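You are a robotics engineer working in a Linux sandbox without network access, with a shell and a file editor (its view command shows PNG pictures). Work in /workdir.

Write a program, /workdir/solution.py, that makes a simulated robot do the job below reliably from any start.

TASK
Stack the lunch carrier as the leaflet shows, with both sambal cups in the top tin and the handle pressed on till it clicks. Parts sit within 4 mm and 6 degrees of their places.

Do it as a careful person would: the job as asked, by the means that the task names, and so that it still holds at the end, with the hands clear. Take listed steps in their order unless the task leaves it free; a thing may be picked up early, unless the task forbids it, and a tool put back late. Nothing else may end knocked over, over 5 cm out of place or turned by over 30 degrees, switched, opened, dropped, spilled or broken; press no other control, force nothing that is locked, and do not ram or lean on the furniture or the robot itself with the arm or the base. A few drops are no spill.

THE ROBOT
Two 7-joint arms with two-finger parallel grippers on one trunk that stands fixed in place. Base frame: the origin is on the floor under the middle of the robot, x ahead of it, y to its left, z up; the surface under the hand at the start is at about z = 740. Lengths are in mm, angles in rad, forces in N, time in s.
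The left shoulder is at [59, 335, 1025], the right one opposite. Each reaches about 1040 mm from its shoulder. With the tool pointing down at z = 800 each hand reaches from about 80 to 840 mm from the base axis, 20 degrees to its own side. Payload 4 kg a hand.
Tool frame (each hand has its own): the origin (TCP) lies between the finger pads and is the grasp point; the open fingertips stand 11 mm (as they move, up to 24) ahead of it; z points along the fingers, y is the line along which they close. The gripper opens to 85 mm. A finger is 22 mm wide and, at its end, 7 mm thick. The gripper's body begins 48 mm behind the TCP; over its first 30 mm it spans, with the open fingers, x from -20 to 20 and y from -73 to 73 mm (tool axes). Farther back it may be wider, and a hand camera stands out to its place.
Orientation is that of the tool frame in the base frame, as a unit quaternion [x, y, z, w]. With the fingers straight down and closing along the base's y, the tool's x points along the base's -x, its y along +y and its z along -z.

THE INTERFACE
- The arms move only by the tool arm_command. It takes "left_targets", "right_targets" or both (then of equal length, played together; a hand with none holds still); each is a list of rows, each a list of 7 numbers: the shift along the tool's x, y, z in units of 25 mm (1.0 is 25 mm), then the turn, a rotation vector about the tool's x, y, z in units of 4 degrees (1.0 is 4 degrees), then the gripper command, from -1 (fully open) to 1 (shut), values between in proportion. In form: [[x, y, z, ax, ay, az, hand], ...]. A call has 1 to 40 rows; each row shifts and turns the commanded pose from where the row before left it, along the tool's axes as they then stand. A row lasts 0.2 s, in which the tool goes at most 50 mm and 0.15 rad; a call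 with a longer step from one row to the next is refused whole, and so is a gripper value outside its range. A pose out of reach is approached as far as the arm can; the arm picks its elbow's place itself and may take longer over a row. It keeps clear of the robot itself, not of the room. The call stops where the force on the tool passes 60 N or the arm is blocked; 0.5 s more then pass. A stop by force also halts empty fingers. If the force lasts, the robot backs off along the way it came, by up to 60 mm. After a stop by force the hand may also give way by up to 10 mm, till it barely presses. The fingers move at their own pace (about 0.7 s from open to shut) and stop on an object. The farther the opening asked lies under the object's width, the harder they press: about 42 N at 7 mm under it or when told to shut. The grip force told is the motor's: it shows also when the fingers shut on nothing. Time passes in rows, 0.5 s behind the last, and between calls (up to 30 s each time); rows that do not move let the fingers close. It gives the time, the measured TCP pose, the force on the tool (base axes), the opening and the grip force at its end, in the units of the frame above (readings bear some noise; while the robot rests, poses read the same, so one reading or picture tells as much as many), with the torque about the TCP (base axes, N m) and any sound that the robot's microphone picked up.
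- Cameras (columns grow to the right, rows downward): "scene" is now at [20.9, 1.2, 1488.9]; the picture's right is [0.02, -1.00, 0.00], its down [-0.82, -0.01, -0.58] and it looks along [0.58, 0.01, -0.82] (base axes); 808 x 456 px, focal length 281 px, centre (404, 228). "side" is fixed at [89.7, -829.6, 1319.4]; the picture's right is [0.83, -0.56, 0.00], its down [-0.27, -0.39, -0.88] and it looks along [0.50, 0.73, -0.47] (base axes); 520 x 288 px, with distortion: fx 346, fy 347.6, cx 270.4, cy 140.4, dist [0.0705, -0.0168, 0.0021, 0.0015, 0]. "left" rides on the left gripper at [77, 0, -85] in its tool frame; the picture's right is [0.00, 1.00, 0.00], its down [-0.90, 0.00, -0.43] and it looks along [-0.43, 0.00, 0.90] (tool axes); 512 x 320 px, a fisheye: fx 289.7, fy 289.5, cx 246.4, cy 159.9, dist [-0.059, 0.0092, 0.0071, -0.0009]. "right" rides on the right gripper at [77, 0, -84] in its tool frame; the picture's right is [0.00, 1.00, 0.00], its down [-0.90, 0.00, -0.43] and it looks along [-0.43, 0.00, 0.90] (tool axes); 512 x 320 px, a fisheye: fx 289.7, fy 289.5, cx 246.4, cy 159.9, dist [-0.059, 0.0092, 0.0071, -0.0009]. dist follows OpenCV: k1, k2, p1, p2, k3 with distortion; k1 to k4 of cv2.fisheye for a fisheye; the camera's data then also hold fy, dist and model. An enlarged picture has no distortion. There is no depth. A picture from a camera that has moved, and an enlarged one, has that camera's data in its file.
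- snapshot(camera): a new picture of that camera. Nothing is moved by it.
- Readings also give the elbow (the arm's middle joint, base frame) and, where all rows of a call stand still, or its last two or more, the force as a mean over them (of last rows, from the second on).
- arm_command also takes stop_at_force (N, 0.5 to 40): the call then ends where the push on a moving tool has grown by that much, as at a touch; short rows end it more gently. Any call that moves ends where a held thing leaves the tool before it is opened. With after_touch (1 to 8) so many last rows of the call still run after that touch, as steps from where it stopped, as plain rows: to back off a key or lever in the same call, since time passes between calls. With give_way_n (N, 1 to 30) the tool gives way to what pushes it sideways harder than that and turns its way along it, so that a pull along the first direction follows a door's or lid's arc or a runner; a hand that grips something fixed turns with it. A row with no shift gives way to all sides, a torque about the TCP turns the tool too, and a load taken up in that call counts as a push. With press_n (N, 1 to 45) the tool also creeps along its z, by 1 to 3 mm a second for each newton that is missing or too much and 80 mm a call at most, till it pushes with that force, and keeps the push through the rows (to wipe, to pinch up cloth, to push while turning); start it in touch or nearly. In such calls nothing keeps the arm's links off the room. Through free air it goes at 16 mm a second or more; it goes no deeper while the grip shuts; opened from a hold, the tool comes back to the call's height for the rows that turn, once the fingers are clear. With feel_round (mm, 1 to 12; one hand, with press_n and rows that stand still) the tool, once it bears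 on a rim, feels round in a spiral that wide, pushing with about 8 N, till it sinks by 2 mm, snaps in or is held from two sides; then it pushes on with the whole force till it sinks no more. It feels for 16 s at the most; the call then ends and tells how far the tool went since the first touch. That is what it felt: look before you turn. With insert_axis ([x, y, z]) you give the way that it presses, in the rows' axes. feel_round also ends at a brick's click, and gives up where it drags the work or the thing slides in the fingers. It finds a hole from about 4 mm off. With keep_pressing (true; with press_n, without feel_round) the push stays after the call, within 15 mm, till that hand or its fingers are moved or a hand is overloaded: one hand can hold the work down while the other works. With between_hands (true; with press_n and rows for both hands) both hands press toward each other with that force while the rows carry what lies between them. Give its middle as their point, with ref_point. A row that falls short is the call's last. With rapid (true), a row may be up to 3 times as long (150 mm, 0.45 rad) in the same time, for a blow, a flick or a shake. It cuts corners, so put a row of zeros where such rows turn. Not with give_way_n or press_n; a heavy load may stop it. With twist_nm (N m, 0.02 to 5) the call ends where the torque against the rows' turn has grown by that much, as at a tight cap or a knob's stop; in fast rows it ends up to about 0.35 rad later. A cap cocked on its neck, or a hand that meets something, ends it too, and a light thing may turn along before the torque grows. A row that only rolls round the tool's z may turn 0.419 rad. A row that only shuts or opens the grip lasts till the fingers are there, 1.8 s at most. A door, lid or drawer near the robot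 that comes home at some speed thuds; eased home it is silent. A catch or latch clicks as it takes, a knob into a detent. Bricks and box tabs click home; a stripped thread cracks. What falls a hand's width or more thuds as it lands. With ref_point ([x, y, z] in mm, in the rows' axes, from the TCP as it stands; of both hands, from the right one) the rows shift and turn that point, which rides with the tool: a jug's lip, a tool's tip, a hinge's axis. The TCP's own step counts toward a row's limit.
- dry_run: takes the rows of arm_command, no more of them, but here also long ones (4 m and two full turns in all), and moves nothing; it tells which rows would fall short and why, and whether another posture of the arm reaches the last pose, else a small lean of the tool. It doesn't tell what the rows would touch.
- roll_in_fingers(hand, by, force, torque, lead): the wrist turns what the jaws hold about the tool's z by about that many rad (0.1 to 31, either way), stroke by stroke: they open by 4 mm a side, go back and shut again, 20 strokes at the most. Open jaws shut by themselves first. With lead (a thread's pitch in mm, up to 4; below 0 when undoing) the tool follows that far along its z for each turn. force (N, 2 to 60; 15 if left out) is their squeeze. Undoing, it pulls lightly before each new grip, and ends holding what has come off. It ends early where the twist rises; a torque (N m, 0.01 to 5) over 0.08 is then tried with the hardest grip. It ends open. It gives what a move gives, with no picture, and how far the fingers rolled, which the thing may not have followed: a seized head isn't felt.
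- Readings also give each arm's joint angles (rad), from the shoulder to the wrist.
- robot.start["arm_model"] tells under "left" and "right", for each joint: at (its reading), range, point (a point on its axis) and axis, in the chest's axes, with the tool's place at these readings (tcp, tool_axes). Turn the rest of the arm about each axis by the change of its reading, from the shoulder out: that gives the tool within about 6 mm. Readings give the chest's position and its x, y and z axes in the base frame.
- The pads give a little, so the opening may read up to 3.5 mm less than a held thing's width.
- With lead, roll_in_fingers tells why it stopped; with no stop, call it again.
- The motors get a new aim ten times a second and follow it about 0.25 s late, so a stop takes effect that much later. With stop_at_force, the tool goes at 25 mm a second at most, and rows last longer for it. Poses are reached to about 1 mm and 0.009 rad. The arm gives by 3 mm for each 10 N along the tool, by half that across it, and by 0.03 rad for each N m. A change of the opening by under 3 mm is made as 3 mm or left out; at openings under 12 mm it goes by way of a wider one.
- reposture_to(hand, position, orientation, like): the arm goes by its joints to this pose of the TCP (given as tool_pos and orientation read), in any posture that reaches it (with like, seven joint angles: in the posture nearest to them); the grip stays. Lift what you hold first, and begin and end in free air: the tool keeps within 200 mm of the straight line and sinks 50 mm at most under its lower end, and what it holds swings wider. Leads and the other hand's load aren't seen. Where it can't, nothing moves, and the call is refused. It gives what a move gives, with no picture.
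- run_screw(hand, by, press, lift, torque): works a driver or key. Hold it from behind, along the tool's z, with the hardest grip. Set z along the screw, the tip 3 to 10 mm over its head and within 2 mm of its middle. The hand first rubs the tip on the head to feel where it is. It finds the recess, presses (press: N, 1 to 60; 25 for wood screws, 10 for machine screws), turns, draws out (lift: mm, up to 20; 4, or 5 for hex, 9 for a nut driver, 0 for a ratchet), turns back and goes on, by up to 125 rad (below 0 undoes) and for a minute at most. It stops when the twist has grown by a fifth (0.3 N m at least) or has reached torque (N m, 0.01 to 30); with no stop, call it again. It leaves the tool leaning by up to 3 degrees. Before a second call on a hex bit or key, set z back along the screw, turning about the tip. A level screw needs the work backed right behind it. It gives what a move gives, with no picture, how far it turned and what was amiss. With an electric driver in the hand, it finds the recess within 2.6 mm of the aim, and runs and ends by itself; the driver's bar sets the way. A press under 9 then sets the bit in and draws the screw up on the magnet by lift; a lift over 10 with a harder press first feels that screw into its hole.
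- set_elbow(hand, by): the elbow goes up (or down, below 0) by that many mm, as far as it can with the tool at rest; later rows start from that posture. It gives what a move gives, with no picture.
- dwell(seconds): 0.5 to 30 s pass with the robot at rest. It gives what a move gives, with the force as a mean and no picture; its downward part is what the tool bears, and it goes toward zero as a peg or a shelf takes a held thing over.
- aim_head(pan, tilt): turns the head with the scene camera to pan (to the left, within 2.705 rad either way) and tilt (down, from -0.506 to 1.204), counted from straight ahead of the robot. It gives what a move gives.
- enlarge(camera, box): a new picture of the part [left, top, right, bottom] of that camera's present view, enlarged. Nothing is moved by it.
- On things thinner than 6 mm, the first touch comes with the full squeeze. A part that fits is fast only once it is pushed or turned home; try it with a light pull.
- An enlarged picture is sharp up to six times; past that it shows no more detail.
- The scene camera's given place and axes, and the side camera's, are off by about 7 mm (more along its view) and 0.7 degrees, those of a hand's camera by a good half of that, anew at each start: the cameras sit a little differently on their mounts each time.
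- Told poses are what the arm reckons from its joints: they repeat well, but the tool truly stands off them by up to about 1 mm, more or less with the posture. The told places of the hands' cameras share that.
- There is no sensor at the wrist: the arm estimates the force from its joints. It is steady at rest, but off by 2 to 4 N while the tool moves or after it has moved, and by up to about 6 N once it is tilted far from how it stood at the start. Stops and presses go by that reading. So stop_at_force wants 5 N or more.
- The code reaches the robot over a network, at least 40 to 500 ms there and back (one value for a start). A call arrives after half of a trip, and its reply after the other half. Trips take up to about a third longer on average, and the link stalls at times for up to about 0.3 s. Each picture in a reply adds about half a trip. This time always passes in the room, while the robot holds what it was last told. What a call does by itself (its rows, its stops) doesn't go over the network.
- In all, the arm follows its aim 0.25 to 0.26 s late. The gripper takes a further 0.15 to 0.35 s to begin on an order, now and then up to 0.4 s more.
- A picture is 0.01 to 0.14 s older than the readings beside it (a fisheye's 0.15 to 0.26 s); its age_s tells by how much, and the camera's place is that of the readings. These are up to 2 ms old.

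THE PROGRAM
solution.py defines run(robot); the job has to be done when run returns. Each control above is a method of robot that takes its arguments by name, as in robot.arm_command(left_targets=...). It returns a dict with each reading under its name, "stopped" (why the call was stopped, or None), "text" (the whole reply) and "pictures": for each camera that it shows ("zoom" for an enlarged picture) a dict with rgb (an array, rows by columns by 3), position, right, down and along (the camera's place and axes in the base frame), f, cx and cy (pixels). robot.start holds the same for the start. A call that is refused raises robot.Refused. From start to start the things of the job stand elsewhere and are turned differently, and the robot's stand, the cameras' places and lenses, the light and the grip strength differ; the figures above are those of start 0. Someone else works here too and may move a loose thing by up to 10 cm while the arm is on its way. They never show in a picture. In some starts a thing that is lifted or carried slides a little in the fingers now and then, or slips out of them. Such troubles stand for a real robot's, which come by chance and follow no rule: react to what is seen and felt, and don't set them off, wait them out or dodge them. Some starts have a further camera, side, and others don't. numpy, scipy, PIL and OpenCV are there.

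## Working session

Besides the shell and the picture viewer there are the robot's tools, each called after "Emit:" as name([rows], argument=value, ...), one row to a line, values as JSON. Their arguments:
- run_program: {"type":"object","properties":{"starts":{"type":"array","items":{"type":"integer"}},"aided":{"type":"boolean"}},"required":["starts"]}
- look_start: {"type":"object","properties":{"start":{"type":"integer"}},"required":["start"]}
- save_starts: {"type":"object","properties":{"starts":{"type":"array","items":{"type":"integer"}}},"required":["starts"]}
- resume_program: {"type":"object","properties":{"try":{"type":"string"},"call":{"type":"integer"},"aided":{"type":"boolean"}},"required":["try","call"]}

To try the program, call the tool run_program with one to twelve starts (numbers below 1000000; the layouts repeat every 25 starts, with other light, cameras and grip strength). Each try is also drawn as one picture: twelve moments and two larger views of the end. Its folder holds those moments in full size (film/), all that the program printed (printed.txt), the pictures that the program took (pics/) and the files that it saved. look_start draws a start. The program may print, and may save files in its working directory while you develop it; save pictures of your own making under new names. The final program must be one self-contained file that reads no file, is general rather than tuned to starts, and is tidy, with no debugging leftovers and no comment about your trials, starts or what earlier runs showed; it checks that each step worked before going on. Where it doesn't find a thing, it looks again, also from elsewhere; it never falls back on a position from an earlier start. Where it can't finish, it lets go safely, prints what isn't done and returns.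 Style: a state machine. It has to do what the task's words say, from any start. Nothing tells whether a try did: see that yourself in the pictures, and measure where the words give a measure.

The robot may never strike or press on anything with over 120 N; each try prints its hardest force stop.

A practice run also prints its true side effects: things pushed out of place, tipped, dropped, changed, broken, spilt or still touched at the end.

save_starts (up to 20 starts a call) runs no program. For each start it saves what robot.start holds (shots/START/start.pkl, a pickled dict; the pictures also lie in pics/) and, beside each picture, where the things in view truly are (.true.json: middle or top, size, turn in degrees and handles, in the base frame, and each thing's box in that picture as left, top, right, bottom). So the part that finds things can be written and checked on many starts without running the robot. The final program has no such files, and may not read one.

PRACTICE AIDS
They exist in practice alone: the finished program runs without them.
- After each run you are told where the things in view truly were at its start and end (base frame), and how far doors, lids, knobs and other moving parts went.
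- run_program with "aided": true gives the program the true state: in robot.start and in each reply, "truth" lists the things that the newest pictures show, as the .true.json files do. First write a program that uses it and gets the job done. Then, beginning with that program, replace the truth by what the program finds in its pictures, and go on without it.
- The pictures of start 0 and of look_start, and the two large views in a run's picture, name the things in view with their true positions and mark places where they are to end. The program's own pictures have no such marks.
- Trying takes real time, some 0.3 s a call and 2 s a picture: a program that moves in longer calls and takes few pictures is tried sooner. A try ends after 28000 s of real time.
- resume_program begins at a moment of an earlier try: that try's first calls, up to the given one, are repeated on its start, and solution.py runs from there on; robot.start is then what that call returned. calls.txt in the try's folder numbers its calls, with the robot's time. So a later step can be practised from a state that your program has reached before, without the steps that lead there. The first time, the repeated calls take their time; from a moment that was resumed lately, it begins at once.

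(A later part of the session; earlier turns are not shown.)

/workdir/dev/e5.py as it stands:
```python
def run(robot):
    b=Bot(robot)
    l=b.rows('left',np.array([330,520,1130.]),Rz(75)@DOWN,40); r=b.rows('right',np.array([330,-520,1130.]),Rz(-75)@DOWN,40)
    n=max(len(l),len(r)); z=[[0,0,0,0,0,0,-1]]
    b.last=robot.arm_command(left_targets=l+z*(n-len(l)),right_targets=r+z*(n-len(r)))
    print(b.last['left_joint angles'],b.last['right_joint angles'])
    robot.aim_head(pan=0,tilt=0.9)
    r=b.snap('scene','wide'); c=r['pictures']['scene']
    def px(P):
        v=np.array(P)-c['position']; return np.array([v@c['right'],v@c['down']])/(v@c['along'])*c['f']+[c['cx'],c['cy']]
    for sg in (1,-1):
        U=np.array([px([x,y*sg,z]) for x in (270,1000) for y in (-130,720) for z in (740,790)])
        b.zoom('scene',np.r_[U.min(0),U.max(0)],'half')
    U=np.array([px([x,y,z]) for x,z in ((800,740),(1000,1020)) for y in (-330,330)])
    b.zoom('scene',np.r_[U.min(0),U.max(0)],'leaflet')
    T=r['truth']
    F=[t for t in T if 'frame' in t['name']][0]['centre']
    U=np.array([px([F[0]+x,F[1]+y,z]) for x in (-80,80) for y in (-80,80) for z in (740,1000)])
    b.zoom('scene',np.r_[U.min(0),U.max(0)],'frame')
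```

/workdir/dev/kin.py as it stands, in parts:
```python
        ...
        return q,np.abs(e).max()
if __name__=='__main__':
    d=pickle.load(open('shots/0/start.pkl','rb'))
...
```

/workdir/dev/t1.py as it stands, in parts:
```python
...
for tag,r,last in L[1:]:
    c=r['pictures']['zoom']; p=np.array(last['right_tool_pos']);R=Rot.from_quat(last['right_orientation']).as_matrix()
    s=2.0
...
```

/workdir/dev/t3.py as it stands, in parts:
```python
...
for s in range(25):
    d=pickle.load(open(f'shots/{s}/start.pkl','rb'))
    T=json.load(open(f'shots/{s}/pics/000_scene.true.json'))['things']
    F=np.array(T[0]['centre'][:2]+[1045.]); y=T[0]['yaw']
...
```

View /workdir/view/b.png

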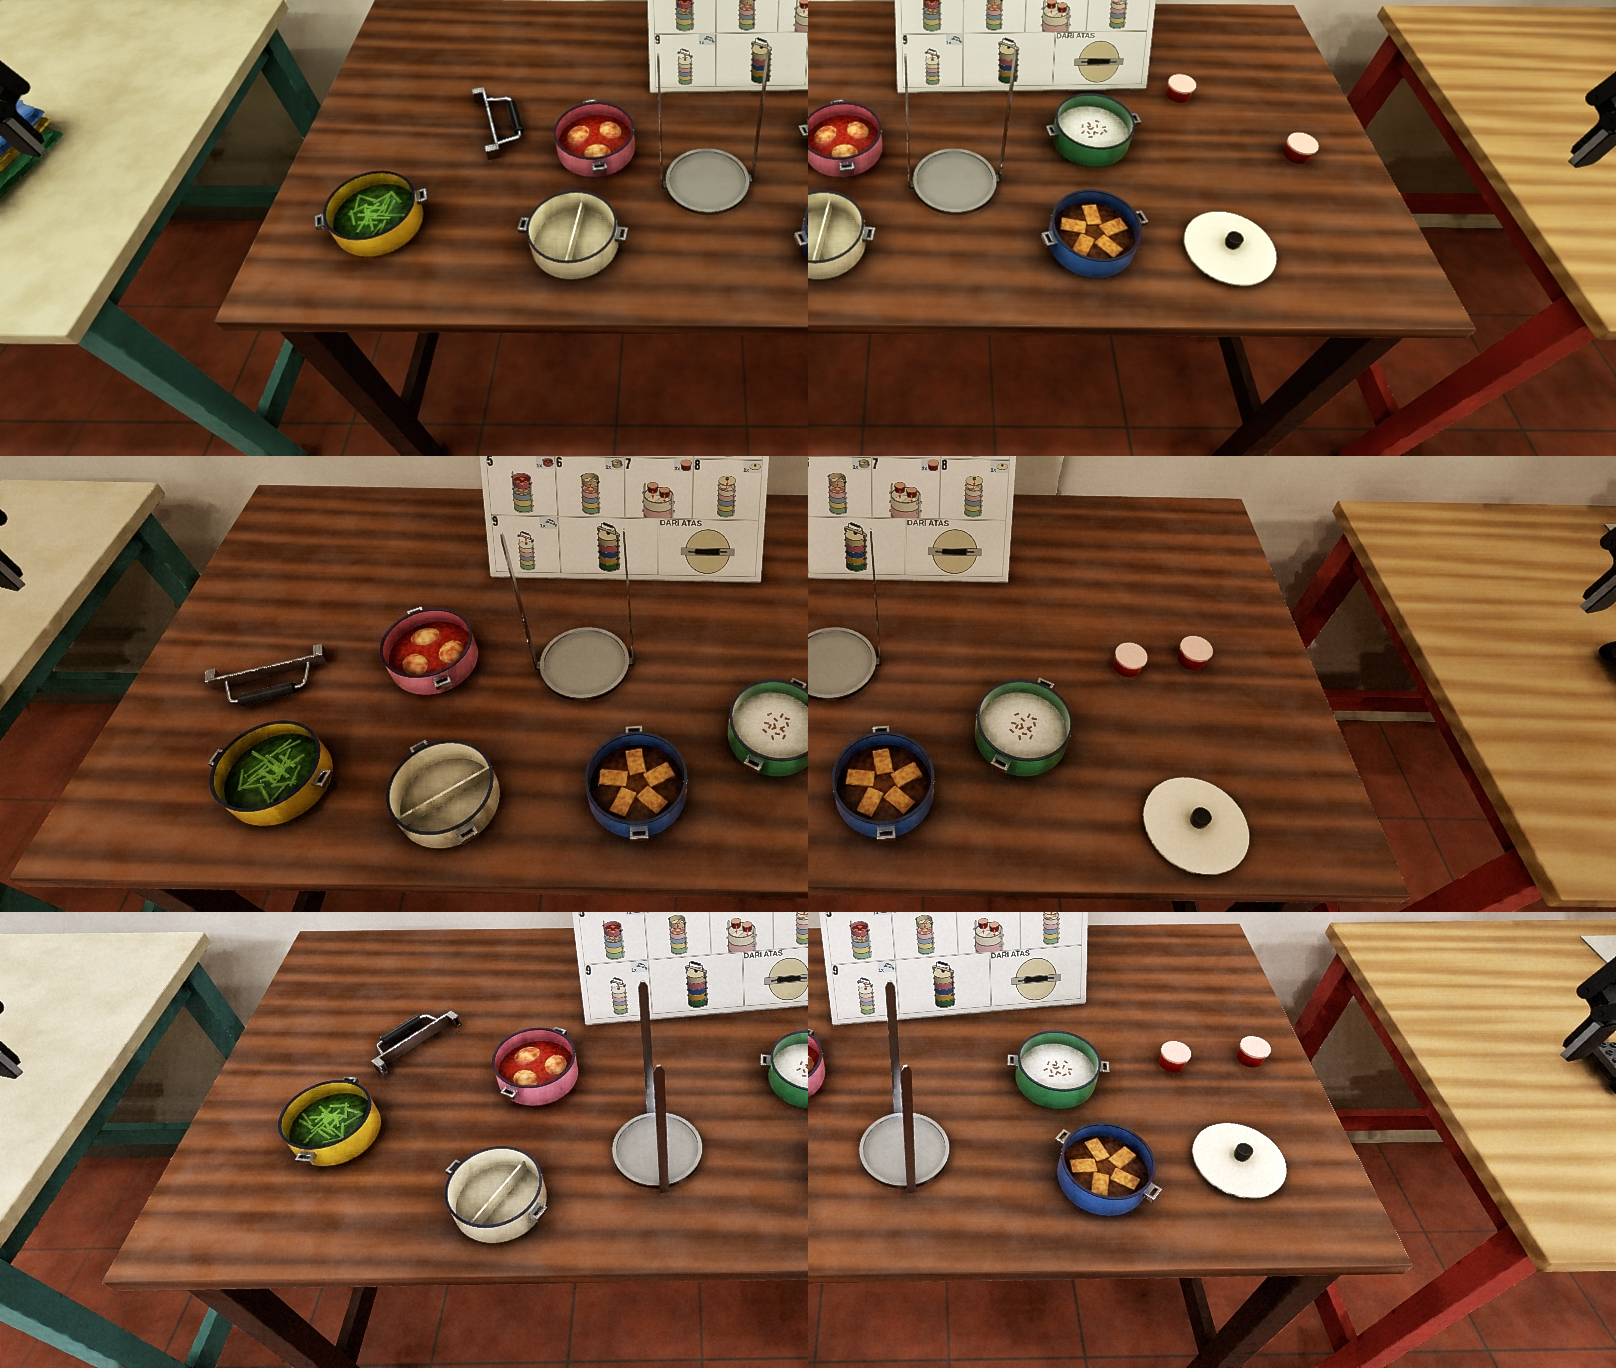

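View /workdir/view/a.png

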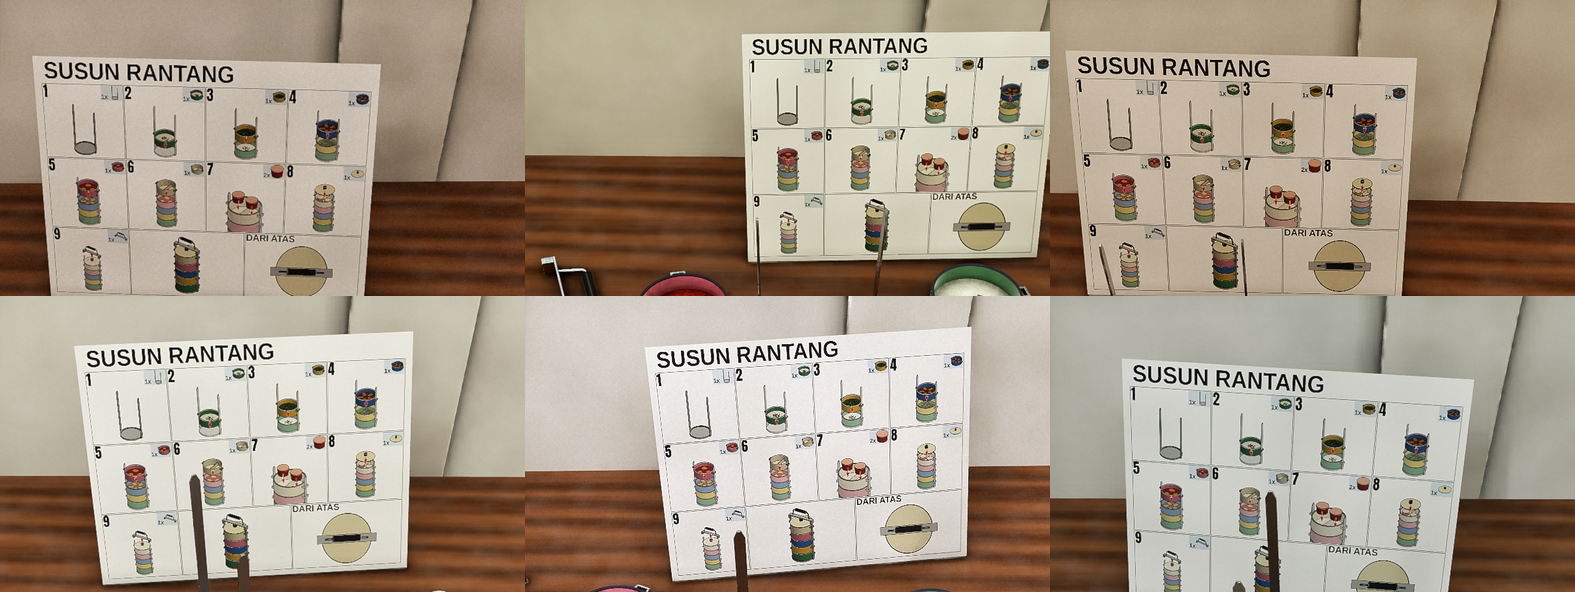

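```bash
cd /workdir; cat > dev/p0_head.py <<'E'
"""Stacks a five-tin lunch carrier: the tins, two sambal cups, the lid and the handle.

Lengths are in mm and angles in degrees, except joint angles. A pose is a 4 x 4 matrix.
A part's own frame has z up and x along the line between its lugs, sockets or uprights.
"""
import itertools
from collections import namedtuple

import cv2
import numpy as np
from scipy.ndimage import map_coordinates, maximum_filter
from scipy.optimize import least_squares
from scipy.spatial import Delaunay
from scipy.spatial.transform import Rotation

TABLE = 740.0
TINS = ("green", "yellow", "blue", "pink", "cream")
ORDER = TINS + ("cup 1", "cup 2", "lid", "handle")

# The parts. Origins: frame, middle of the foot; tin, middle of the rim; cup, middle of
# the cap; lid, middle of the plate's top; handle, middle of the black grip.
POST_X, POST_TOP, BASE_R, BASE_TOP = 68.0, 247.0, 62.0, 7.0
TIN_R, TIN_INNER, TIN_H, TIN_PITCH, TIN_FLOOR = 60.0, 56.5, 46.0, 43.0, 3.0
FIRST_RIM = 49.0
LUG_TOP, LUG_BOTTOM, LUG_END = -8.0, -16.0, 73.5
CUP_R, CUP_H, CUP_X = 22.0, 27.0, 29.0
LID_R, LID_H, LID_PLATE, KNOB_R, KNOB_H = 61.0, 8.0, 3.0, 10.0, 24.0
GRIP_R, GRIP_HALF, BAR_UNDER, SOCKET_END = 8.0, 35.0, -40.0, -56.0


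class Setback(Exception):
    """A step did not work out; the message says what was seen or felt."""


# ---------------------------------------------------------------- geometry

def pose(x=0.0, y=0.0, z=0.0, heading=0.0, lean=0.0, roll=0.0):
    return poses(np.array([[x, y, z, heading, lean, roll]], float))[0]


def poses(vectors):
    result = np.tile(np.eye(4), (len(vectors), 1, 1))
    result[:, :3, :3] = Rotation.from_euler("ZYX", vectors[:, 3:], degrees=True).as_matrix()
    result[:, :3, 3] = vectors[:, :3]
    return result


def vector(T):
    """The arguments of pose() that give T, with the roll between 0 and 360."""
    angles = Rotation.from_matrix(T[:3, :3]).as_euler("ZYX", degrees=True)
    return np.r_[T[:3, 3], angles[:2], angles[2] % 360]


def apply(T, points):
    return np.asarray(points, float) @ T[:3, :3].T + T[:3, 3]


def inverse(T):
    return np.linalg.inv(T)


def raised(T, dz):
    return pose(z=dz) @ T


def wrap(angle, period=360.0):
    return (angle + period / 2) % period - period / 2


def heading_of(T):
    return np.degrees(np.arctan2(T[1, 0], T[0, 0]))


def tilt_of(T):
    return np.degrees(np.arccos(np.clip(T[2, 2], -1, 1)))


def gap(A, B):
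    """Distance and angle between two poses."""
    turn = Rotation.from_matrix(A[:3, :3].T @ B[:3, :3]).magnitude()
    return np.linalg.norm(A[:3, 3] - B[:3, 3]), np.degrees(turn)


def line(A, B, count=None):
    """Poses on the straight way from A to B."""
    if count is None:
        distance, angle = gap(A, B)
        count = 2 + int(max(distance / 35, angle / 10))
    t = np.linspace(0, 1, count)[:, None]
    turn = Rotation.from_matrix(A[:3, :3].T @ B[:3, :3]).as_rotvec()
    result = np.tile(np.eye(4), (count, 1, 1))
    result[:, :3, :3] = A[:3, :3] @ Rotation.from_rotvec(t * turn).as_matrix()
    result[:, :3, 3] = A[:3, 3] + t * (B[:3, 3] - A[:3, 3])
    return result


def ring(radius, z, count=12):
    a = np.linspace(0, 2 * np.pi, count, endpoint=False)
    return np.c_[radius * np.cos(a), radius * np.sin(a), np.full(count, float(z))]


def corners(xs, ys, zs):
    return np.array(list(itertools.product(xs, ys, zs)), float)


def kind_of(name):
    return "tin" if name in TINS else name.split()[0]


def resting(name, x, y, heading=0.0):
    """The pose of a part that lies on the table."""
    kind = kind_of(name)
    if kind == "handle":
        return pose(x, y, TABLE + GRIP_R, heading, 0, 93)
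    return pose(x, y, TABLE + {"frame": 0, "tin": TIN_H, "cup": CUP_H, "lid": LID_H}[kind], heading)


def seat_of(name):
    """A part's place in the finished carrier, in the frame's axes."""
    top = FIRST_RIM + TIN_PITCH * (len(TINS) - 1)
    if name in TINS:
        return pose(z=FIRST_RIM + TIN_PITCH * TINS.index(name))
    if name == "lid":
        return pose(z=top + LID_PLATE)
    if name == "handle":
        return pose(z=POST_TOP - BAR_UNDER)
    return pose(CUP_X if name == "cup 1" else -CUP_X, 0, top - TIN_H + TIN_FLOOR + CUP_H)
E
cat > dev/p1_motion.py <<'E'


# ---------------------------------------------------------------- arms

class Chain:
    """An arm's kinematics; predicts the joint angles along a path of tool poses."""

    EASY = np.array([[-2.9, 2.9], [-2.1, 2.1], [-2.9, 2.9], [0.33, 2.45],
                     [-2.9, 2.9], [-1.99, 1.99], [-2.97, 2.97]])

    def __init__(self, model, chest):
        self.zero = np.array(model["at"])
        self.points = np.array(model["point"]) + chest
        self.axes = np.array(model["axis"]) / np.linalg.norm(model["axis"], axis=1)[:, None]
        self.cross = np.array([np.cross(np.eye(3), axis) for axis in self.axes])
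        self.tcp = np.array(model["tcp"]) + chest
        self.tool = np.array(model["tool_axes"]).T
        self.shoulder = self.points[1]

    def forward(self, joints):
        """The tool's position and axes, and the Jacobian with lengths in units of 300 mm."""
        d = (joints - self.zero)[:, None, None]
        turns = np.eye(3) + np.sin(d) * self.cross + (1 - np.cos(d)) * (self.cross @ self.cross)
        R, shift = np.eye(3), np.zeros(3)
        axes, points = np.empty((7, 3)), np.empty((7, 3))
        for i in range(7):
            axes[i], points[i] = R @ self.axes[i], R @ self.points[i] + shift
            R = R @ turns[i]
            shift = points[i] - R @ self.points[i]
        tcp = R @ self.tcp + shift
        return tcp, R @ self.tool, np.vstack([np.cross(axes, tcp - points).T / 300, axes.T])

    def follow(self, joints, path):
        """The joints at the path's end and how strained the way is, or None if it can't be gone."""
        allowed = min(0.0, self.margin(joints) - 0.02)
        least = np.inf
        for T in path:
            before = joints
            for _ in range(8):
                tcp, R, J = self.forward(joints)
                E = T[:3, :3] @ R.T
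                error = np.r_[(T[:3, 3] - tcp) / 300, (E - E.T)[[2, 0, 1], [1, 2, 0]] / 2]
                if np.abs(error).max() < 3e-3:
                    break
                joints = joints + J.T @ np.linalg.solve(J @ J.T + 1e-3 * np.eye(6), error)
            else:
                return None
            least = min(least, self.margin(joints))
            if least < allowed or np.abs(joints - before).max() > 0.9:
                return None
        return joints, max(0.0, 1 - least / 0.3) ** 2

    def margin(self, joints):
        return np.minimum(joints - self.EASY[:, 0], self.EASY[:, 1] - joints).min()

    def may_reach(self, T):
        return 260 < np.linalg.norm(T[:3, 3] - 310 * T[:3, 2] - self.shoulder) < 728


class Link:
    """The robot together with its latest readings."""

    def __init__(self, robot):
        self.robot = robot
        self.state = dict(robot.start)

    def call(self, control, **arguments):
        try:
            reply = getattr(self.robot, control)(**arguments)
        except self.robot.Refused as refusal:
            raise Setback(f"{control} was refused: {refusal}") from None
        self.state.update(reply)
        return reply


class Hand:
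    """One arm with its gripper and camera."""

    def __init__(self, link, side):
        self.link, self.side = link, side
        self.sign = 1 if side == "left" else -1
        self.chain = Chain(link.state["arm_model"][side], np.array(link.state["chest position"]))
        self.home = pose(340, 500 * self.sign, 1120, -95 * self.sign, 0, 180)
        self.opening = 85.0
        self.mount = np.eye(4)
        self.heard = ""

    def reading(self, name):
        return np.array(self.link.state[f"{self.side}_{name}"], float)

    @property
    def pose(self):
        T = np.eye(4)
        T[:3, :3] = Rotation.from_quat(self.reading("orientation")).as_matrix()
        T[:3, 3] = self.reading("tool_pos")
        return T

    @property
    def joints(self):
        return self.reading("joint angles")

    @property
    def width(self):
        return float(self.reading("grip_width"))

    def row(self, A, B):
        step = inverse(A) @ B
        turn = Rotation.from_matrix(step[:3, :3]).as_rotvec(degrees=True)
        return [*map(float, step[:3, 3] / 25), *map(float, turn / 4), 1 - 2 * self.opening / 85]

    def rows(self, path, speed):
        """Rows along the path that start and end gently; speed is in mm a row."""
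        steps = np.array([gap(A, B) for A, B in zip(path, path[1:])])
        clock = np.r_[0, np.cumsum(np.maximum(steps[:, 0] / speed, steps[:, 1] / 7.5) + 1e-6)]
        count = int(np.ceil(clock[-1])) + (3 if clock[-1] > 1 else 0)
        pace = np.minimum(1, np.minimum(np.arange(count) + 0.7, count - np.arange(count) - 0.3) / 2.5)
        stops = [path[0]]
        for moment in np.cumsum(pace) / pace.sum() * clock[-1]:
            i = min(np.searchsorted(clock, moment, "right") - 1, len(steps) - 1)
            share = (moment - clock[i]) / (clock[i + 1] - clock[i])
            stops.append(line(path[i], path[i + 1], 101)[int(round(100 * min(share, 1)))])
        return [self.row(A, B) for A, B in zip(stops, stops[1:])]

    def send(self, rows, **options):
        """Plays the rows; returns why they were stopped, or None."""
        for first in range(0, len(rows), 40):
            reply = self.link.call("arm_command", **{f"{self.side}_targets": rows[first:first + 40]}, **options)
            self.heard += reply["text"].lower()
            if reply["stopped"]:
                return reply["stopped"]
        return None

    def travel(self, legs, speed=42.0):
        """Goes along the legs of a route through free air."""
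        stopped = self.send([row for leg in legs for row in self.rows(leg, speed)])
        if stopped:
            raise Setback(f"the {self.side} arm was stopped: {stopped}")
        distance, angle = gap(self.pose, legs[-1][-1])
        if distance > 8 or angle > 4:
            raise Setback(f"the {self.side} arm fell short by {distance:.0f} mm and {angle:.0f} degrees")

    def move(self, target, speed=25.0):
        self.travel([line(self.pose, target)], speed)

    def feel(self, target, force, speed=5.0):
        """Goes straight to the target unless it touches something first; returns whether it did."""
        return bool(self.send(self.rows(line(self.pose, target), speed), stop_at_force=force))

    def grip(self, opening):
        self.opening = float(np.clip(opening, 0, 85))
        self.send([self.row(np.eye(4), np.eye(4))])


# ---------------------------------------------------------------- planning

Grasp = namedtuple("Grasp", "tool opening squeeze width cost")
Plan = namedtuple("Plan", "hand grasp turn end relay cost")

OUTLINES = {
    "tin": np.vstack([ring(TIN_R, -TIN_H, 16), ring(30, -TIN_H, 5), corners((-LUG_END, LUG_END), (0,), (LUG_BOTTOM,))]),
    "cup": ring(CUP_R, -CUP_H, 6),
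    "lid": np.vstack([ring(LID_R, -LID_H, 16), ring(30, -LID_H, 5)]),
    "handle": corners(np.linspace(-LUG_END, LUG_END, 7), (-10, 10), (SOCKET_END, -25)),
}
HOVER = {"tin": POST_TOP + 18 - LUG_BOTTOM, "cup": POST_TOP + 14, "lid": POST_TOP + 20,
         "handle": POST_TOP + 12 - SOCKET_END}


def tip_ahead(opening):
    return 24 - 13 * (opening / 85) ** 2


def gripper_outline(opening):
    half = opening / 2
    return np.vstack([
        corners((-11, 11), (-half - 13, -half, half, half + 13), (tip_ahead(opening),)),
        corners((-18, 18), (-half - 30, half + 30), (tip_ahead(opening) - 45,)),
        corners((-20, 20), (-max(63, half + 31), -30, 0, 30, max(63, half + 31)), (-62,)),
        corners((-56, 68, 100), (-15, 15), (-85,)),
        corners((50, 80), (-46, 0, 46), (-138,)),
        *(ring(45, z, 8) for z in (-110, -170, -220, -270, -320))])


def grasps(name):
    """Ways to hold a part: the tool's pose in the part's frame, and the openings."""
    kind, result = kind_of(name), []
    if kind == "tin":
        around = 68 if name == "cream" else 93
        for side, lean in itertools.product((1, -1), (0, 10, 20, 27)):
            tool = pose(heading=side * around) @ pose(58.2, 0, -11, -side * 90, lean, 180) @ pose(z=-17)
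            result.append(Grasp(tool, 26, 0, 3.0, (lean / 25) ** 2))
    elif kind == "cup":
        for lean in (0, 10, -10, 20, -20):
            tool = pose(0, 0, -5, 0, lean, 180) @ pose(z=-14)
            result.append(Grasp(tool, 70, 40, 2 * CUP_R, (lean / 18) ** 2))
    elif kind == "lid":
        for lean in (0, 15, 30):
            tool = pose(0, 0, KNOB_H - 9, 0, lean, 180) @ pose(z=-15)
            result.append(Grasp(tool, 55, 0, 2 * KNOB_R, (lean / 35) ** 2))
    else:
        for heading, lean in itertools.product((0, 180), (0, 12, -12)):
            tool = pose(roll=-93) @ pose(0, 0, 0, heading, lean, 180) @ pose(z=-17 - abs(lean) / 5)
            result.append(Grasp(tool, 34, 0, 2 * GRIP_R, (lean / 12) ** 2))
    return result


def look_pose(name, part, tool):
    """Where the hand stands, turned as for the grasp, to see the part clear of the fingers."""
    middle = apply(inverse(tool), apply(part, [0, 0, -24 if name == "handle" else 0]))
    want = {"tin": (45, middle[1] / 2, 125), "cup": (30, 0, 85), "lid": (40, 0, 125), "handle": (48, 0, 125)}
    return tool @ pose(*(middle - want[kind_of(name)]))


class World:
    """Where the things are, and routes between them."""

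    def __init__(self):
        self.loose = {}
        self.frame = None
        self.stacked = []
        self.leaflet = []
        self.table = None

    def obstacles(self, without=None):
        """Upright cylinders, as rows of x, y, radius and top."""
        stack = max([BASE_TOP] + [seat_of(name)[2, 3] for name in self.stacked if name in TINS])
        shapes = [(self.frame, [(0, 0, 0)], BASE_R, TABLE + stack),
                  (self.frame, [(-POST_X, 0, 0), (POST_X, 0, 0)], 12, TABLE + POST_TOP)]
        if "lid" in self.stacked:
            shapes.append((self.frame, [(0, 0, 0)], 15, TABLE + POST_TOP))
        if "handle" in self.stacked:
            shapes.append((self.frame, corners((-60, -30, 0, 30, 60), (0,), (0,)), 20, TABLE + POST_TOP + 50))
        for name, T in self.loose.items():
            if name == without:
                continue
            if name in TINS:
                shapes += [(T, [(0, 0, 0)], TIN_R, T[2, 3]), (T, [(-66, 0, 0), (66, 0, 0)], 11, T[2, 3])]
            elif name == "handle":
                shapes.append((T, corners((-55, -20, 20, 55), (0,), (-40, -10)), 20, TABLE + 22))
            elif name == "lid":
                shapes += [(T, [(0, 0, 0)], LID_R, T[2, 3]), (T, [(0, 0, 0)], 14, T[2, 3] + KNOB_H)]
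            else:
                shapes.append((T, [(0, 0, 0)], CUP_R, T[2, 3]))
        return np.array([(*p[:2], radius, top) for T, at, radius, top in shapes for p in apply(T, at)]
                        + self.leaflet)

    @staticmethod
    def lift(path, body, obstacles, aside, above):
        """How far each pose has to rise for the body to clear the table and the obstacles."""
        points = body @ path[:, :3, :3].transpose(0, 2, 1) + path[:, None, :3, 3]
        near = np.linalg.norm(points[:, :, None, :2] - obstacles[:, :2], axis=-1) < obstacles[:, 2] + aside
        floor = np.where(near, obstacles[:, 3], TABLE).max(axis=2)
        return (floor + above - points[..., 2]).max(axis=1)

    def routes(self, start, end, body, obstacles):
        """Routes as lists of legs: straight up, over everything in the way, straight down."""
        a, b = vector(start), vector(end)
        short = wrap(b[3] - a[3])
        across = np.array([a[1] - b[1], b[0] - a[0]])
        across /= max(np.linalg.norm(across), 150.0)
        for bow, turn in itertools.product((0, 110, -110, 220, -220), (short, short - np.copysign(360, short))):
            b[3] = a[3] + turn
            count = 3 + int(max((np.linalg.norm(b[:3] - a[:3]) + abs(bow)) / 22, np.abs(b[3:] - a[3:]).max() / 8))
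            t = np.linspace(0, 1, count)[:, None]
            way = a + t * (b - a)
            way[:, :2] += np.sin(np.pi * t) * bow * across
            need = way[:, 2] + np.maximum(0, self.lift(poses(way), body, obstacles, 22, 14))
            need = np.maximum(need, np.r_[need[1:], 0], out=need.copy())
            run = np.r_[0, np.cumsum(np.linalg.norm(np.diff(way[:, :2], axis=0), axis=1))]
            way[:, 2] = (need - 0.8 * np.maximum(0, np.abs(run - run[:, None]) - 20)).max(axis=1)
            over = poses(way)
            legs = [line(start, over[0]), over, line(over[-1], end)]
            yield [leg for leg in legs if leg is over or gap(leg[0], leg[-1])[0] > 0.01], abs(turn) / 900 + abs(bow) / 700

    def route(self, hand, joints, start, end, body, without=None):
        """The first route that the arm can go: its legs, the joints at its end and its cost."""
        for legs, cost in self.routes(start, end, body, self.obstacles(without)):
            path = np.concatenate(legs)
            if all(hand.chain.may_reach(T) for T in path[2:]):
                gone = hand.chain.follow(joints, path)
                if gone:
                    return legs, gone[0], cost + gone[1]
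        return None

    def ends(self, name):
        """The poses in which the part fits the carrier."""
        step = 30 if name == "lid" else 180
        return [self.frame @ seat_of(name) @ pose(heading=h) for h in range(0, 360, step)]

    def hover(self, name, end):
        return raised(end, TABLE + HOVER[kind_of(name)] - end[2, 3])

    def picks(self, hand, name, part):
        """Grasps of the part that touch nothing else, each with the turn of the part it uses."""
        obstacles = self.obstacles(name)
        turns = {"tin": (0, 180), "handle": (0,)}.get(kind_of(name), range(0, 360, 45))
        for grasp, turn in itertools.product(grasps(name), turns):
            tool = part @ pose(heading=turn) @ grasp.tool
            look = look_pose(name, part, tool)
            if not (hand.chain.may_reach(tool) and hand.chain.may_reach(look)):
                continue
            way = np.concatenate([line(tool, raised(tool, 60)), line(raised(tool, 60), look)])
            body = gripper_outline(grasp.opening)
            for aside, cost in ((22, 0.0), (12, 0.4), (4, 1.5)):
                if self.lift(way, body, obstacles, aside, -3).max() <= 0:
                    yield grasp, turn, cost
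                    break

    def carried(self, name, grasp):
        return np.vstack([gripper_outline(grasp.width), apply(inverse(grasp.tool), OUTLINES[kind_of(name)])])

    def plan(self, hands, name, part, ends, relay=False):
        """The cheapest of the first few workable ways to bring the part to one of the ends."""
        options = []
        for hand in hands:
            for grasp, turn, cost in self.picks(hand, name, part):
                pick = part @ pose(heading=turn) @ grasp.tool
                for end in ends:
                    over = (raised(end, 40) if relay else self.hover(name, end)) @ grasp.tool
                    if hand.chain.may_reach(over) and hand.chain.may_reach(end @ grasp.tool):
                        guess = cost + grasp.cost + awkwardness(hand, pick) + awkwardness(hand, over)
                        options.append((guess, hand, grasp, turn, end, pick, over))
        plans, approaches = [], {}
        for guess, hand, grasp, turn, end, pick, over in sorted(options, key=lambda option: option[0])[:60]:
            key = (hand.side, grasp.tool.tobytes(), turn)
            if key not in approaches:
                approaches[key] = self.approach(hand, name, part, pick, grasp)
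            if not approaches[key]:
                continue
            joints, cost = approaches[key]
            carry = self.route(hand, joints, pick, over, self.carried(name, grasp), name)
            down = carry and hand.chain.follow(carry[1], line(raised(over, 8), end @ grasp.tool))
            if down:
                plans.append(Plan(hand, grasp, turn, end, relay, guess + cost + carry[2] + 2 * down[1]))
                if len(plans) == 4:
                    break
        return min(plans, key=lambda plan: plan.cost, default=None)

    def approach(self, hand, name, part, pick, grasp):
        look = look_pose(name, part, pick)
        way = self.route(hand, hand.joints, hand.pose, look, gripper_outline(grasp.opening))
        down = way and hand.chain.follow(way[1], line(look, pick))
        return down and (down[0], way[2] / 2 + down[1])

    def relay(self, hands, name, part):
        """A plan that sets the part down on a free spot from which it can be stacked."""
        obstacles = self.obstacles(name)
        spots = corners(np.arange(350, 720, 30), np.arange(-360, 361, 30), (0,))[:, :2]
        spots = spots[self.table.find_simplex(spots) >= 0]
        room = (np.linalg.norm(spots[:, None] - obstacles[:, :2], axis=-1) - obstacles[:, 2]).min(axis=1)
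        room -= 25 if kind_of(name) == "cup" else 85
        rank = np.linalg.norm(spots - (480, 0), axis=1) - 3 * np.minimum(room, 50)
        tried = []
        for spot in spots[room > 0][np.argsort(rank[room > 0])]:
            if len(tried) == 6:
                break
            if any(np.linalg.norm(spot - other) < 100 for other in tried):
                continue
            tried.append(spot)
            ends = [resting(name, *spot, heading) for heading in range(0, 360, 45)]
            ends = [end for end in ends if self.plan(hands, name, end, self.ends(name))]
            plan = self.plan(hands, name, part, ends, relay=True)
            if plan:
                return plan
        return None


def awkwardness(hand, tool):
    """Grows toward the end of the arm's reach, and as the camera turns to face the shoulder."""
    arm = tool[:3, 3] - 310 * tool[:3, 2] - hand.chain.shoulder
    facing = abs(wrap(heading_of(tool) - np.degrees(np.arctan2(-arm[1], -arm[0]))))
    return max(0, (np.linalg.norm(arm) - 640) / 70) ** 2 + max(0, 1 - facing / 35) ** 2
E
cat > dev/tplan.py <<'E'
import pickle,json,time,sys
exec(open('dev/p0_head.py').read()+open('dev/p1_motion.py').read())
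class FR:
    def __init__(s,d): s.start=d
def truth_pose(t):
    n=t['name']; x,y,z=t['centre']
    if 'handle' in n:
        a=np.radians(t['yaw']); T=resting('handle',x,y,t['yaw']); T[:2,3]+=24*T[:2,2]; return 'handle',T
    n=[k for k in TINS+('cup','lid','frame') if k in n][0]
    return n,resting(n,x,y,t['yaw'])
def setup(s,rng=None):
    d=pickle.load(open(f'shots/{s}/start.pkl','rb')); link=Link(FR(d)); hands=[Hand(link,'left'),Hand(link,'right')]
    w=World(); c=0
    for t in json.load(open(f'shots/{s}/pics/000_scene.true.json'))['things']:
        if 'leaflet' in t['name']: continue
        if rng: t['yaw']=rng.uniform(-180,180)
        n,T=truth_pose(t)
        if n=='cup': c+=1; n=f'cup {c}'
        if n=='frame': w.frame=T
        else: w.loose[n]=T
    w.table=Delaunay([T[:2,3] for T in w.loose.values()])
    return link,hands,w
def put(link,h,q,T):
    link.state[h.side+'_joint angles']=q; link.state[h.side+'_tool_pos']=T[:3,3]; link.state[h.side+'_orientation']=Rotation.from_matrix(T[:3,:3]).as_quat()
def goto(link,w,h,T,body,wo=None):
    r=w.route(h,h.joints,h.pose,T,body,wo)
    if r is None: print('NO ROUTE',vector(h.pose).round(),vector(T).round(),h.joints.round(2)); return False
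    put(link,h,r[1],T); return True
def straight(link,h,T):
    r=h.chain.follow(h.joints,line(h.pose,T))
    if r is None: print('NO LINE'); return
    put(link,h,r[0],T)
if __name__=='__main__':
  rng=np.random.default_rng(int(sys.argv[1])) if len(sys.argv)>1 else None
  for s in range(25):
    link,hands,w=setup(s,rng); out=f'{s}:'; t0=time.time()
    for h in hands: goto(link,w,h,h.home,gripper_outline(85))
    for n in ORDER:
        for k in range(2):
            p=w.plan(hands,n,w.loose[n],w.ends(n)) or w.relay(hands,n,w.loose[n])
            if p is None: out+=f' {n}=FAIL'; break
            h=p.hand; pick=w.loose[n]@pose(heading=p.turn)@p.grasp.tool
            goto(link,w,h,look_pose(n,w.loose[n],pick),gripper_outline(p.grasp.opening)); straight(link,h,pick)
            over=(raised(p.end,40) if p.relay else w.hover(n,p.end))@p.grasp.tool
            goto(link,w,h,over,w.carried(n,p.grasp),n); straight(link,h,p.end@p.grasp.tool); straight(link,h,over)
            out+=f" {n[:3]}{'>' if p.relay else '='}{h.side[0]}{vector(pick)[4]:.0f}/{p.cost:.1f}"
            if p.relay: w.loose[n]=p.end
            else: w.stacked.append(n); del w.loose[n]
            goto(link,w,h,h.home,gripper_outline(30))
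            if not p.relay: break
    print(out,f'{time.time()-t0:.0f}s',flush=True)
E
timeout 550 python3 dev/tplan.py
```

```text
0: gre=l10/0.3 yel=l0/0.1 blu=l0/0.0 pin=l0/0.1 cre=l0/0.0 cup=r10/1.5 cup=r-20/2.1 lid=r30/1.0 han>l0/1.4 han=r0/0.0 3s
1: gre=r10/1.0 yel=l20/0.9 blu=r10/0.6 pin>l20/0.8 pin=r10/0.7 cre=r10/1.1 cup=r-20/3.5 cup=r20/3.8 lid=r15/0.8 han=l12/2.0 2s
2: gre=l0/0.1 yel=l0/0.1 blu=l0/0.1 pin=l0/0.1 cre=l0/0.2 cup=l-20/2.7 cup=r20/2.0 lid=l15/0.7 han>l-12/2.8 han=r0/0.1 5s
NO ROUTE [ 633.   72. 1054.   24.   -0.   87.] [ 340.  500. 1120.  -95.    0.  180.] [-0.76  1.66 -1.67  1.83  0.71  0.11 -0.66]
3: gre=l0/1.4 yel=l10/0.3 blu=l0/0.4 pin=l10/0.3 cre=l10/0.3 cup=r-20/1.6 cup=l-10/0.5 lid=r30/0.8 han=l0/0.2 1s
NO ROUTE [ 5.650e+02  4.600e+01  1.054e+03 -4.000e+00 -1.000e+00  8.700e+01] [ 340.  500. 1120.  -95.    0.  180.] [-0.66  1.54 -1.53  1.53 -0.14  0.77  0.12]
4: gre=r0/0.4 yel=l0/0.1 blu=r0/0.3 pin=l0/0.3 cre=l0/0.1 cup=r-10/0.5 cup=r-10/0.4 lid=r15/0.7 han=l12/3.6 1s
5: gre=r10/0.4 yel=l0/0.4 blu=l10/0.5 pin=l0/0.4 cre=l10/0.3 cup=r10/0.8 cup=r-10/2.5 lid=r15/0.8 han=l0/0.7 1s
NO ROUTE [ 688.   20. 1035. -178.   30.  180.] [ 340. -500. 1120.   95.    0.  180.] [ 0.34  0.8  -0.71  0.98 -2.22 -1.19 -0.98]
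6: gre=r20/1.8 yel=l20/1.0 blu=l20/0.8 pin=l20/0.9 cre=l20/1.1 cup=r-20/3.2 cup=r-20/1.5 lid=r30/1.2 han=l0/0.4 2s
7: gre=l20/0.8 yel=l0/0.0 blu=l0/0.1 pin=l0/0.1 cre=l0/0.1 cup=r-20/1.9 cup>r-20/1.7 cup=l0/0.2 lid=r30/0.9 han=l0/0.8 3s
8: gre=r27/1.3 yel=l0/0.0 blu=l0/0.1 pin=l0/0.0 cre=l0/0.1 cup=r-10/0.5 cup=r-20/1.4 lid=r15/0.6 handle=FAIL 9s
9: gre=r0/0.0 yel=l0/0.0 blu=r0/0.2 pin=l0/0.0 cre=l0/0.0 cup=r0/0.0 cup=r0/0.1 lid=r0/0.1 handle=FAIL 10s
10: gre=r10/1.5 yel=l27/1.5 blu=r20/1.2 pin>l0/0.4 pin=r10/1.3 cre=l27/4.3 cup 1=FAIL cup 2=FAIL lid=r30/1.0 han=l0/0.1 25s
11: gre=r10/0.3 yel=l10/0.5 blu=r10/0.4 pin=l0/0.4 cre=l0/0.5 cup=r-10/0.6 cup=r-10/0.8 lid=r15/0.4 handle=FAIL 9s
NO ROUTE [5.030e+02 9.200e+01 1.054e+03 1.650e+02 1.000e+00 2.730e+02] [ 340.  500. 1120.  -95.    0.  180.] [-0.12  0.9   0.    1.57  1.84 -1.84  0.94]
12: gre=r0/0.1 yel=l0/0.1 blu=r0/0.1 pin=l0/0.1 cre=l0/0.1 cup=r10/0.4 cup=r-20/1.6 lid=r15/0.3 han=l-12/2.6 1s
NO ROUTE [ 640.  -69. 1054.  -17.   -0.   87.] [ 340.  500. 1120.  -95.    0.  180.] [-0.16  1.53 -1.46  0.78 -0.17  1.26  0.07]
13: gre=r10/0.2 yel=l20/1.2 blu=r0/0.2 pin=l20/1.2 cre=r0/0.1 cup=r-10/1.1 cup=r10/0.6 lid=r15/0.3 han=l0/0.8 2s
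14: gre=r20/1.0 yel=r20/1.2 blu=r10/1.1 pin=l27/1.7 cre=r10/0.5 cup=r-20/1.9 cup=r-10/0.7 lid=r15/0.9 han=l0/1.4 1s
15: gre=r20/1.0 yel=l10/0.5 blu=r20/1.1 pin=l10/0.5 cre=l10/0.6 cup=r-20/1.5 cup=r-20/2.2 lid=r15/0.8 han=l-12/2.9 1s
16: gre=r20/2.2 yel=l0/0.6 blu=l0/0.8 pin=l0/0.7 cre=l0/0.9 cup=r-20/2.2 cup 2=FAIL lid=r30/1.0 han=l12/2.4 4s
17: gre>r20/2.3 gre=r0/0.3 yel=r27/1.8 blu=r10/0.3 pin=r20/1.7 cre=r0/0.3 cup=r-10/0.6 cup=r0/1.1 lid=r15/0.7 han=l12/3.5 7s
18: gre=r0/0.1 yel=l0/0.1 blu=r0/0.2 pin=l0/0.1 cre=l0/0.1 cup=r-10/0.9 cup=r0/0.8 lid>r0/2.5 lid=l0/0.2 han=l0/0.6 14s
19: gre=l27/2.8 yel=l10/1.2 blu=l10/1.0 pin=l10/1.7 cre=l0/1.5 cup 1=FAIL cup 2=FAIL lid=l15/0.8 handle=FAIL 30s
20: gre=r0/0.1 yel=l0/0.1 blu=r0/0.3 pin=l0/0.0 cre=l0/0.2 cup=r-10/1.2 cup=r0/0.1 lid=r0/0.0 han=l12/2.0 1s
21: gre=r0/0.0 yel=l0/0.1 blu=r0/0.0 pin=l0/0.4 cre=l0/0.1 cup=r0/0.0 cup=r0/0.0 lid=r0/0.3 han=l0/0.7 1s
22: gre=r10/0.4 yel=l0/0.2 blu=l0/0.2 pin=l0/1.4 cre=l0/0.1 cup=l-10/0.6 cup=r-10/2.5 lid=r15/0.7 han>l-12/2.6 han=r0/0.1 3s
23: gre=r0/0.2 yel=l0/0.1 blu=l0/0.1 pin=l0/0.1 cre=r0/0.1 cup=r-10/0.4 cup=r10/0.6 lid=r15/0.5 han=l0/0.7 1s
24: gre=r10/1.3 yel=l20/1.1 blu=r10/0.6 pin=l10/2.2 cre=r10/1.0 cup=r20/3.0 cup=r10/2.8 lid=r15/0.9 han=l0/1.2 1s
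```

```bash
cd /workdir; cat > dev/x1.py <<'E'

import pickle
LOG=[]
def truth_pose(t):
    n=t['name']; x,y,z=t['centre']
    if 'handle' in n:
        T=resting('handle',x,y,t['yaw']); T[:2,3]+=24*T[:2,2]; return 'handle',T
    n=[k for k in TINS+('cup','lid','frame','leaflet') if k in n][0]
    if n=='leaflet': return n,None
    T=resting(n,x,y,t['yaw'])
    T[2,3]=t['foot_top_z'][0]+T[2,3]-TABLE
    return n,T
def camT(c):
    T=np.eye(4); T[:3,:3]=np.c_[c['right'],c['down'],c['along']]; T[:3,3]=c['position']; return T
def zoom(link,h,pts,tag):
    c=link.robot.start['pictures'][h.side]
    v=apply(inverse(h.pose@h.cam),pts); rr=np.hypot(v[:,0],v[:,1]); th=np.arctan2(rr,v[:,2])
    k=c['dist']; r=th*(1+k[0]*th**2+k[1]*th**4+k[2]*th**6+k[3]*th**8)
    u=v[:,:2]/rr[:,None]*r[:,None]*[c['f'],c['fy']]+[c['cx'],c['cy']]
    box=np.clip(np.r_[u.min(0),u.max(0)],0,[512,320,512,320])
    r=link.call('enlarge',camera=h.side,box=[float(b) for b in box])
    LOG.append(dict(tag=tag,side=h.side,pic=r['pictures']['zoom'],tool=h.pose,truth=r.get('truth'),width=h.width))
    pickle.dump(LOG,open('log.pkl','wb'))
    return r
def show(r,*names):
    for t in r['truth']:
        if any(n in t['name'] for n in names): print('    T',t['name'],t['centre'],t['yaw'],t['tilt'],t['foot_top_z'])
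def st(h,tag): print('  ',tag,vector(h.pose).round(1).tolist(),'F',h.reading('contact_force'),'w',h.width,float(h.reading('grip_force')),h.link.state['stopped'],[l for l in h.link.state['text'].split('\n') if 'sound' in l or 'hear' in l or 'click' in l])
def goto(w,h,T,body,wo=None,speed=42):
    r=w.route(h,h.joints,h.pose,T,body,wo); h.travel(r[0],speed)
def run(robot):
    link=Link(robot); hands=[Hand(link,'left'),Hand(link,'right')]
    for h in hands: h.cam=inverse(h.pose)@camT(robot.start['pictures'][h.side])
    w=World(); c=0
    for t in robot.start['truth']:
        n,T=truth_pose(t)
        if n=='cup': c+=1; n=f'cup {c}'
        if n=='frame': w.frame=T
        elif T is not None: w.loose[n]=T
    w.table=Delaunay([T[:2,3] for T in w.loose.values()])
    for h in hands: goto(w,h,h.home,gripper_outline(85))
    last=None
    for n in ORDER:
        kind=kind_of(n)
        p=w.plan(hands,n,w.loose[n],w.ends(n)); h=p.hand; g=p.grasp
        if last is not None and last is not h: goto(w,last,last.home,gripper_outline(30))
        last=h
        print(n,h.side,p.cost,link.state['time'])
        pick=w.loose[n]@pose(heading=p.turn)@g.tool
        h.opening=g.opening
        goto(w,h,look_pose(n,w.loose[n],pick),gripper_outline(g.opening))
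        R=40 if kind=='cup' else 90
        r=zoom(link,h,apply(w.loose[n],ring(R,0)),n+' look'); show(r,n.split()[0])
        h.move(raised(pick,40)); t=h.feel(pick,8); st(h,f'at pick {t}')
        h.grip(g.squeeze); st(h,'shut')
        h.move(raised(pick,40)); st(h,'lifted')
        held=inverse(g.tool)
        r=zoom(link,h,apply(h.pose@held,ring(R,0)),n+' held'); show(r,n.split()[0]); print('    exp',vector(h.pose@held).round(1))
        over=w.hover(n,p.end)@g.tool
        goto(w,h,over,w.carried(n,g),n,30); st(h,'hover'); h.move(over); st(h,'hover2'); print('    want',vector(over).round(1))
        posts=apply(w.frame,[(POST_X,0,POST_TOP),(-POST_X,0,POST_TOP)]); near=posts[np.argmax(apply(inverse(h.pose),posts)[:,0])]
        r=zoom(link,h,np.vstack([apply(h.pose@held,ring(R,0)),near-[0,0,200],near]),n+' hover'); show(r,n.split()[0],'frame')
        if kind in('tin','handle'): zoom(link,h,near+corners((-18,18),(-18,18),(-20,40)),n+' near')
        end=p.end@g.tool
        if kind=='tin':
            t=h.feel(raised(over,-36),6); st(h,f'threaded {t}')
            r=zoom(link,h,near+corners((-18,18),(-18,18),(-40,20)),n+' threaded'); show(r,n,'frame')
            if t: return
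        t=h.feel(raised(end,-6),7); st(h,f'seated {t}'); print('    want',vector(end).round(1))
        if kind=='handle':
            r=zoom(link,h,near+corners((-18,18),(-18,18),(-20,40)),n+' seated'); show(r,n,'frame')
            t=h.feel(raised(end,-12),40,2); st(h,f'pressed {t}'); print(link.state['text'])
            r=zoom(link,h,near+corners((-18,18),(-18,18),(-20,40)),n+' pressed'); show(r,n,'frame')
        h.grip({'tin':18,'cup':50,'lid':45,'handle':32}[kind])
        w.stacked.append(n); del w.loose[n]
        if kind=='handle': h.move(h.pose@pose(z=-70))
        else: h.move(raised(over,15),35)
        r=zoom(link,h,apply(w.frame,np.vstack([ring(80,p.end[2,3]-TABLE),ring(75,POST_TOP)])),n+' after'); show(r,n.split()[0],'frame')
        for t in r['truth']:
            if 'frame' in t['name']: w.frame=truth_pose(t)[1]
    goto(w,last,last.home,gripper_outline(30))
E
cat dev/p0_head.py dev/p1_motion.py dev/x1.py > solution.py
```

```text
(no output)
```

Emit:
run_program(starts=[21], aided=true)

```text
start 21: the program ran to its end; ended at 338 s after 154 calls; force stops 0; side effects: none; picture: runs/009_start21/film.png
truly, at the start (base frame, mm): lunch carrier frame middle [463.0, 0.0, 863.0], turned 88.0 degrees; green lunch tin middle [649.0, -101.0, 763.0], turned 81.0 degrees; yellow lunch tin middle [444.0, 402.0, 763.0], turned 131.0 degrees; blue lunch tin middle [458.0, -233.0, 763.0], turned -87.0 degrees; pink lunch tin middle [774.0, 319.0, 763.0], turned 82.0 degrees; cream lunch tin middle [431.0, 192.0, 763.0], turned -146.0 degrees; sambal cup middle [614.0, -347.0, 753.0], turned 96.0 degrees; sambal cup middle [615.0, -439.0, 753.0], turned 100.0 degrees; lunch carrier lid middle [439.0, -465.0, 756.0], turned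 -84.0 degrees; lunch carrier handle middle [603.0, 310.0, 749.0], turned 102.0 degrees
truly, at the end (base frame, mm): lunch carrier frame middle [463.0, 1.0, 863.0], turned 85.0 degrees; green lunch tin middle [464.0, 2.0, 767.0], turned 86.0 degrees; yellow lunch tin middle [464.0, 0.0, 809.0], turned 86.0 degrees; blue lunch tin middle [463.0, 2.0, 851.0], turned -95.0 degrees; pink lunch tin middle [464.0, 1.0, 893.0], turned 85.0 degrees; cream lunch tin middle [464.0, 0.0, 935.0], turned -95.0 degrees; sambal cup middle [474.0, 31.0, 932.0], turned 67.0 degrees; sambal cup middle [467.0, -25.0, 932.0], turned 101.0 degrees; lunch carrier lid middle [465.0, 0.0, 968.0], turned 88.0 degrees; lunch carrier handle middle [463.0, 1.0, 1003.0], turned 86.0 degrees
 766.7, -78.1, 12.1, 180.0] F [ 0.8 -0.7 -1.3] w 34.0 0.0 None []
   shut [627.2, 310.8, 766.9, -78.0, 11.9, 180.4] F [ 1.7  0.2 -1.6] w 16.0 33.5 None []
   lifted [627.3, 312.0, 807.3, -77.6, 12.1, 179.8] F [ 0.1 -0.6 -1.1] w 16.0 34.1 None []
    T lunch carrier handle [603.0, 311.0, 790.0] 103.0 94 [778.0, 803.0]
    exp [ 6.264e+02  3.160e+02  7.883e+02  1.024e+02 -1.000e-01  9.320e+01]
   hover [443.0, -0.7, 1056.2, -82.4, -0.8, 272.9] F [-0.6 -2.2  1.1] w 16.0 33.8 None []
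   hover2 [444.3, -1.1, 1053.8, -81.8, -0.9, 272.8] F [ 0.1 -1.9  0.8] w 16.0 34.0 None []
    want [ 4.438e+02 -1.700e+00  1.054e+03 -8.200e+01 -6.000e-01  2.729e+02]
    T lunch carrier frame [463.0, 1.0, 863.0] 86.0 0 [740.0, 987.0]
    T lunch carrier handle [463.0, 2.0, 1030.0] 86.0 1 [997.0, 1062.0]
   seated True [444.1, -2.3, 1028.3, -81.9, -0.5, 273.1] F [ 1.  -1.6  4. ] w 16.0 34.1 stopped in row 9 (left hand): the force on the tool changed by as much as was asked; the commanded pose now lies on the row's line, as far along as the tool got []
    want [ 4.438e+02 -1.700e+00  1.026e+03 -8.200e+01 -6.000e-01  2.729e+02]
    T lunch carrier frame [463.0, 1.0, 863.0] 86.0 0 [740.0, 987.0]
    T lunch carrier handle [463.0, 1.0, 1004.0] 86.0 0 [972.0, 1036.0]
   pressed False [444.4, -2.7, 1026.4, -81.9, -0.8, 274.5] F [ 1.2 -4.8 26.7] w 16.0 33.6 None ['heard: snap']
time: 326.5
left_tool_pos: [444.4, -2.7, 1026.4]
left_orientation: [-0.516, 0.441, -0.485, 0.551]
left_contact_force: [1.2, -4.8, 26.7]
left_torque: [0.23, -0.55, 0.24]
left_grip_width: 16.0
left_grip_force: 33.6
left_joint angles: [1.501, 0.838, 0.197, 2.077, 1.613, 1.491, -1.358]
left_elbow: [86.9, 17.9, 1305.9]
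right_tool_pos: [339.5, -501.0, 1119.9]
right_orientation: [0.675, 0.738, 0.0, -0.001]
right_contact_force: [1.0, 0.3, -0.6]
right_torque: [-0.05, 0.3, 0.1]
right_grip_width: 45.2
right_grip_force: 0.0
right_joint angles: [-0.358, 0.03, 0.204, 1.592, -0.007, 1.522, 2.22]
right_elbow: [70.9, -340.1, 1445.0]
left joints allow a turn about the tool's z of: [4.363, -1.571]
chest position: [-0.2, -0.2, 1024.7]
chest axes: [[1.0, 0.0, 0.0003], [0.0, 1.0, 0.0001], [-0.0003, -0.0001, 1.0]]
head pan, tilt: [-0.072, 0.97]
heard: snap
    T lunch carrier frame [463.0, 1.0, 863.0] 86.0 0 [740.0, 987.0]
    T lunch carrier handle [463.0, 1.0, 1003.0] 86.0 0 [971.0, 1035.0]
    T lunch carrier frame [435.0, -2.0, 874.0] 86.0 12 [737.0, 1010.0]
    T lunch carrier handle [405.0, -5.0, 1010.0] 86.0 12 [974.0, 1046.0]
```

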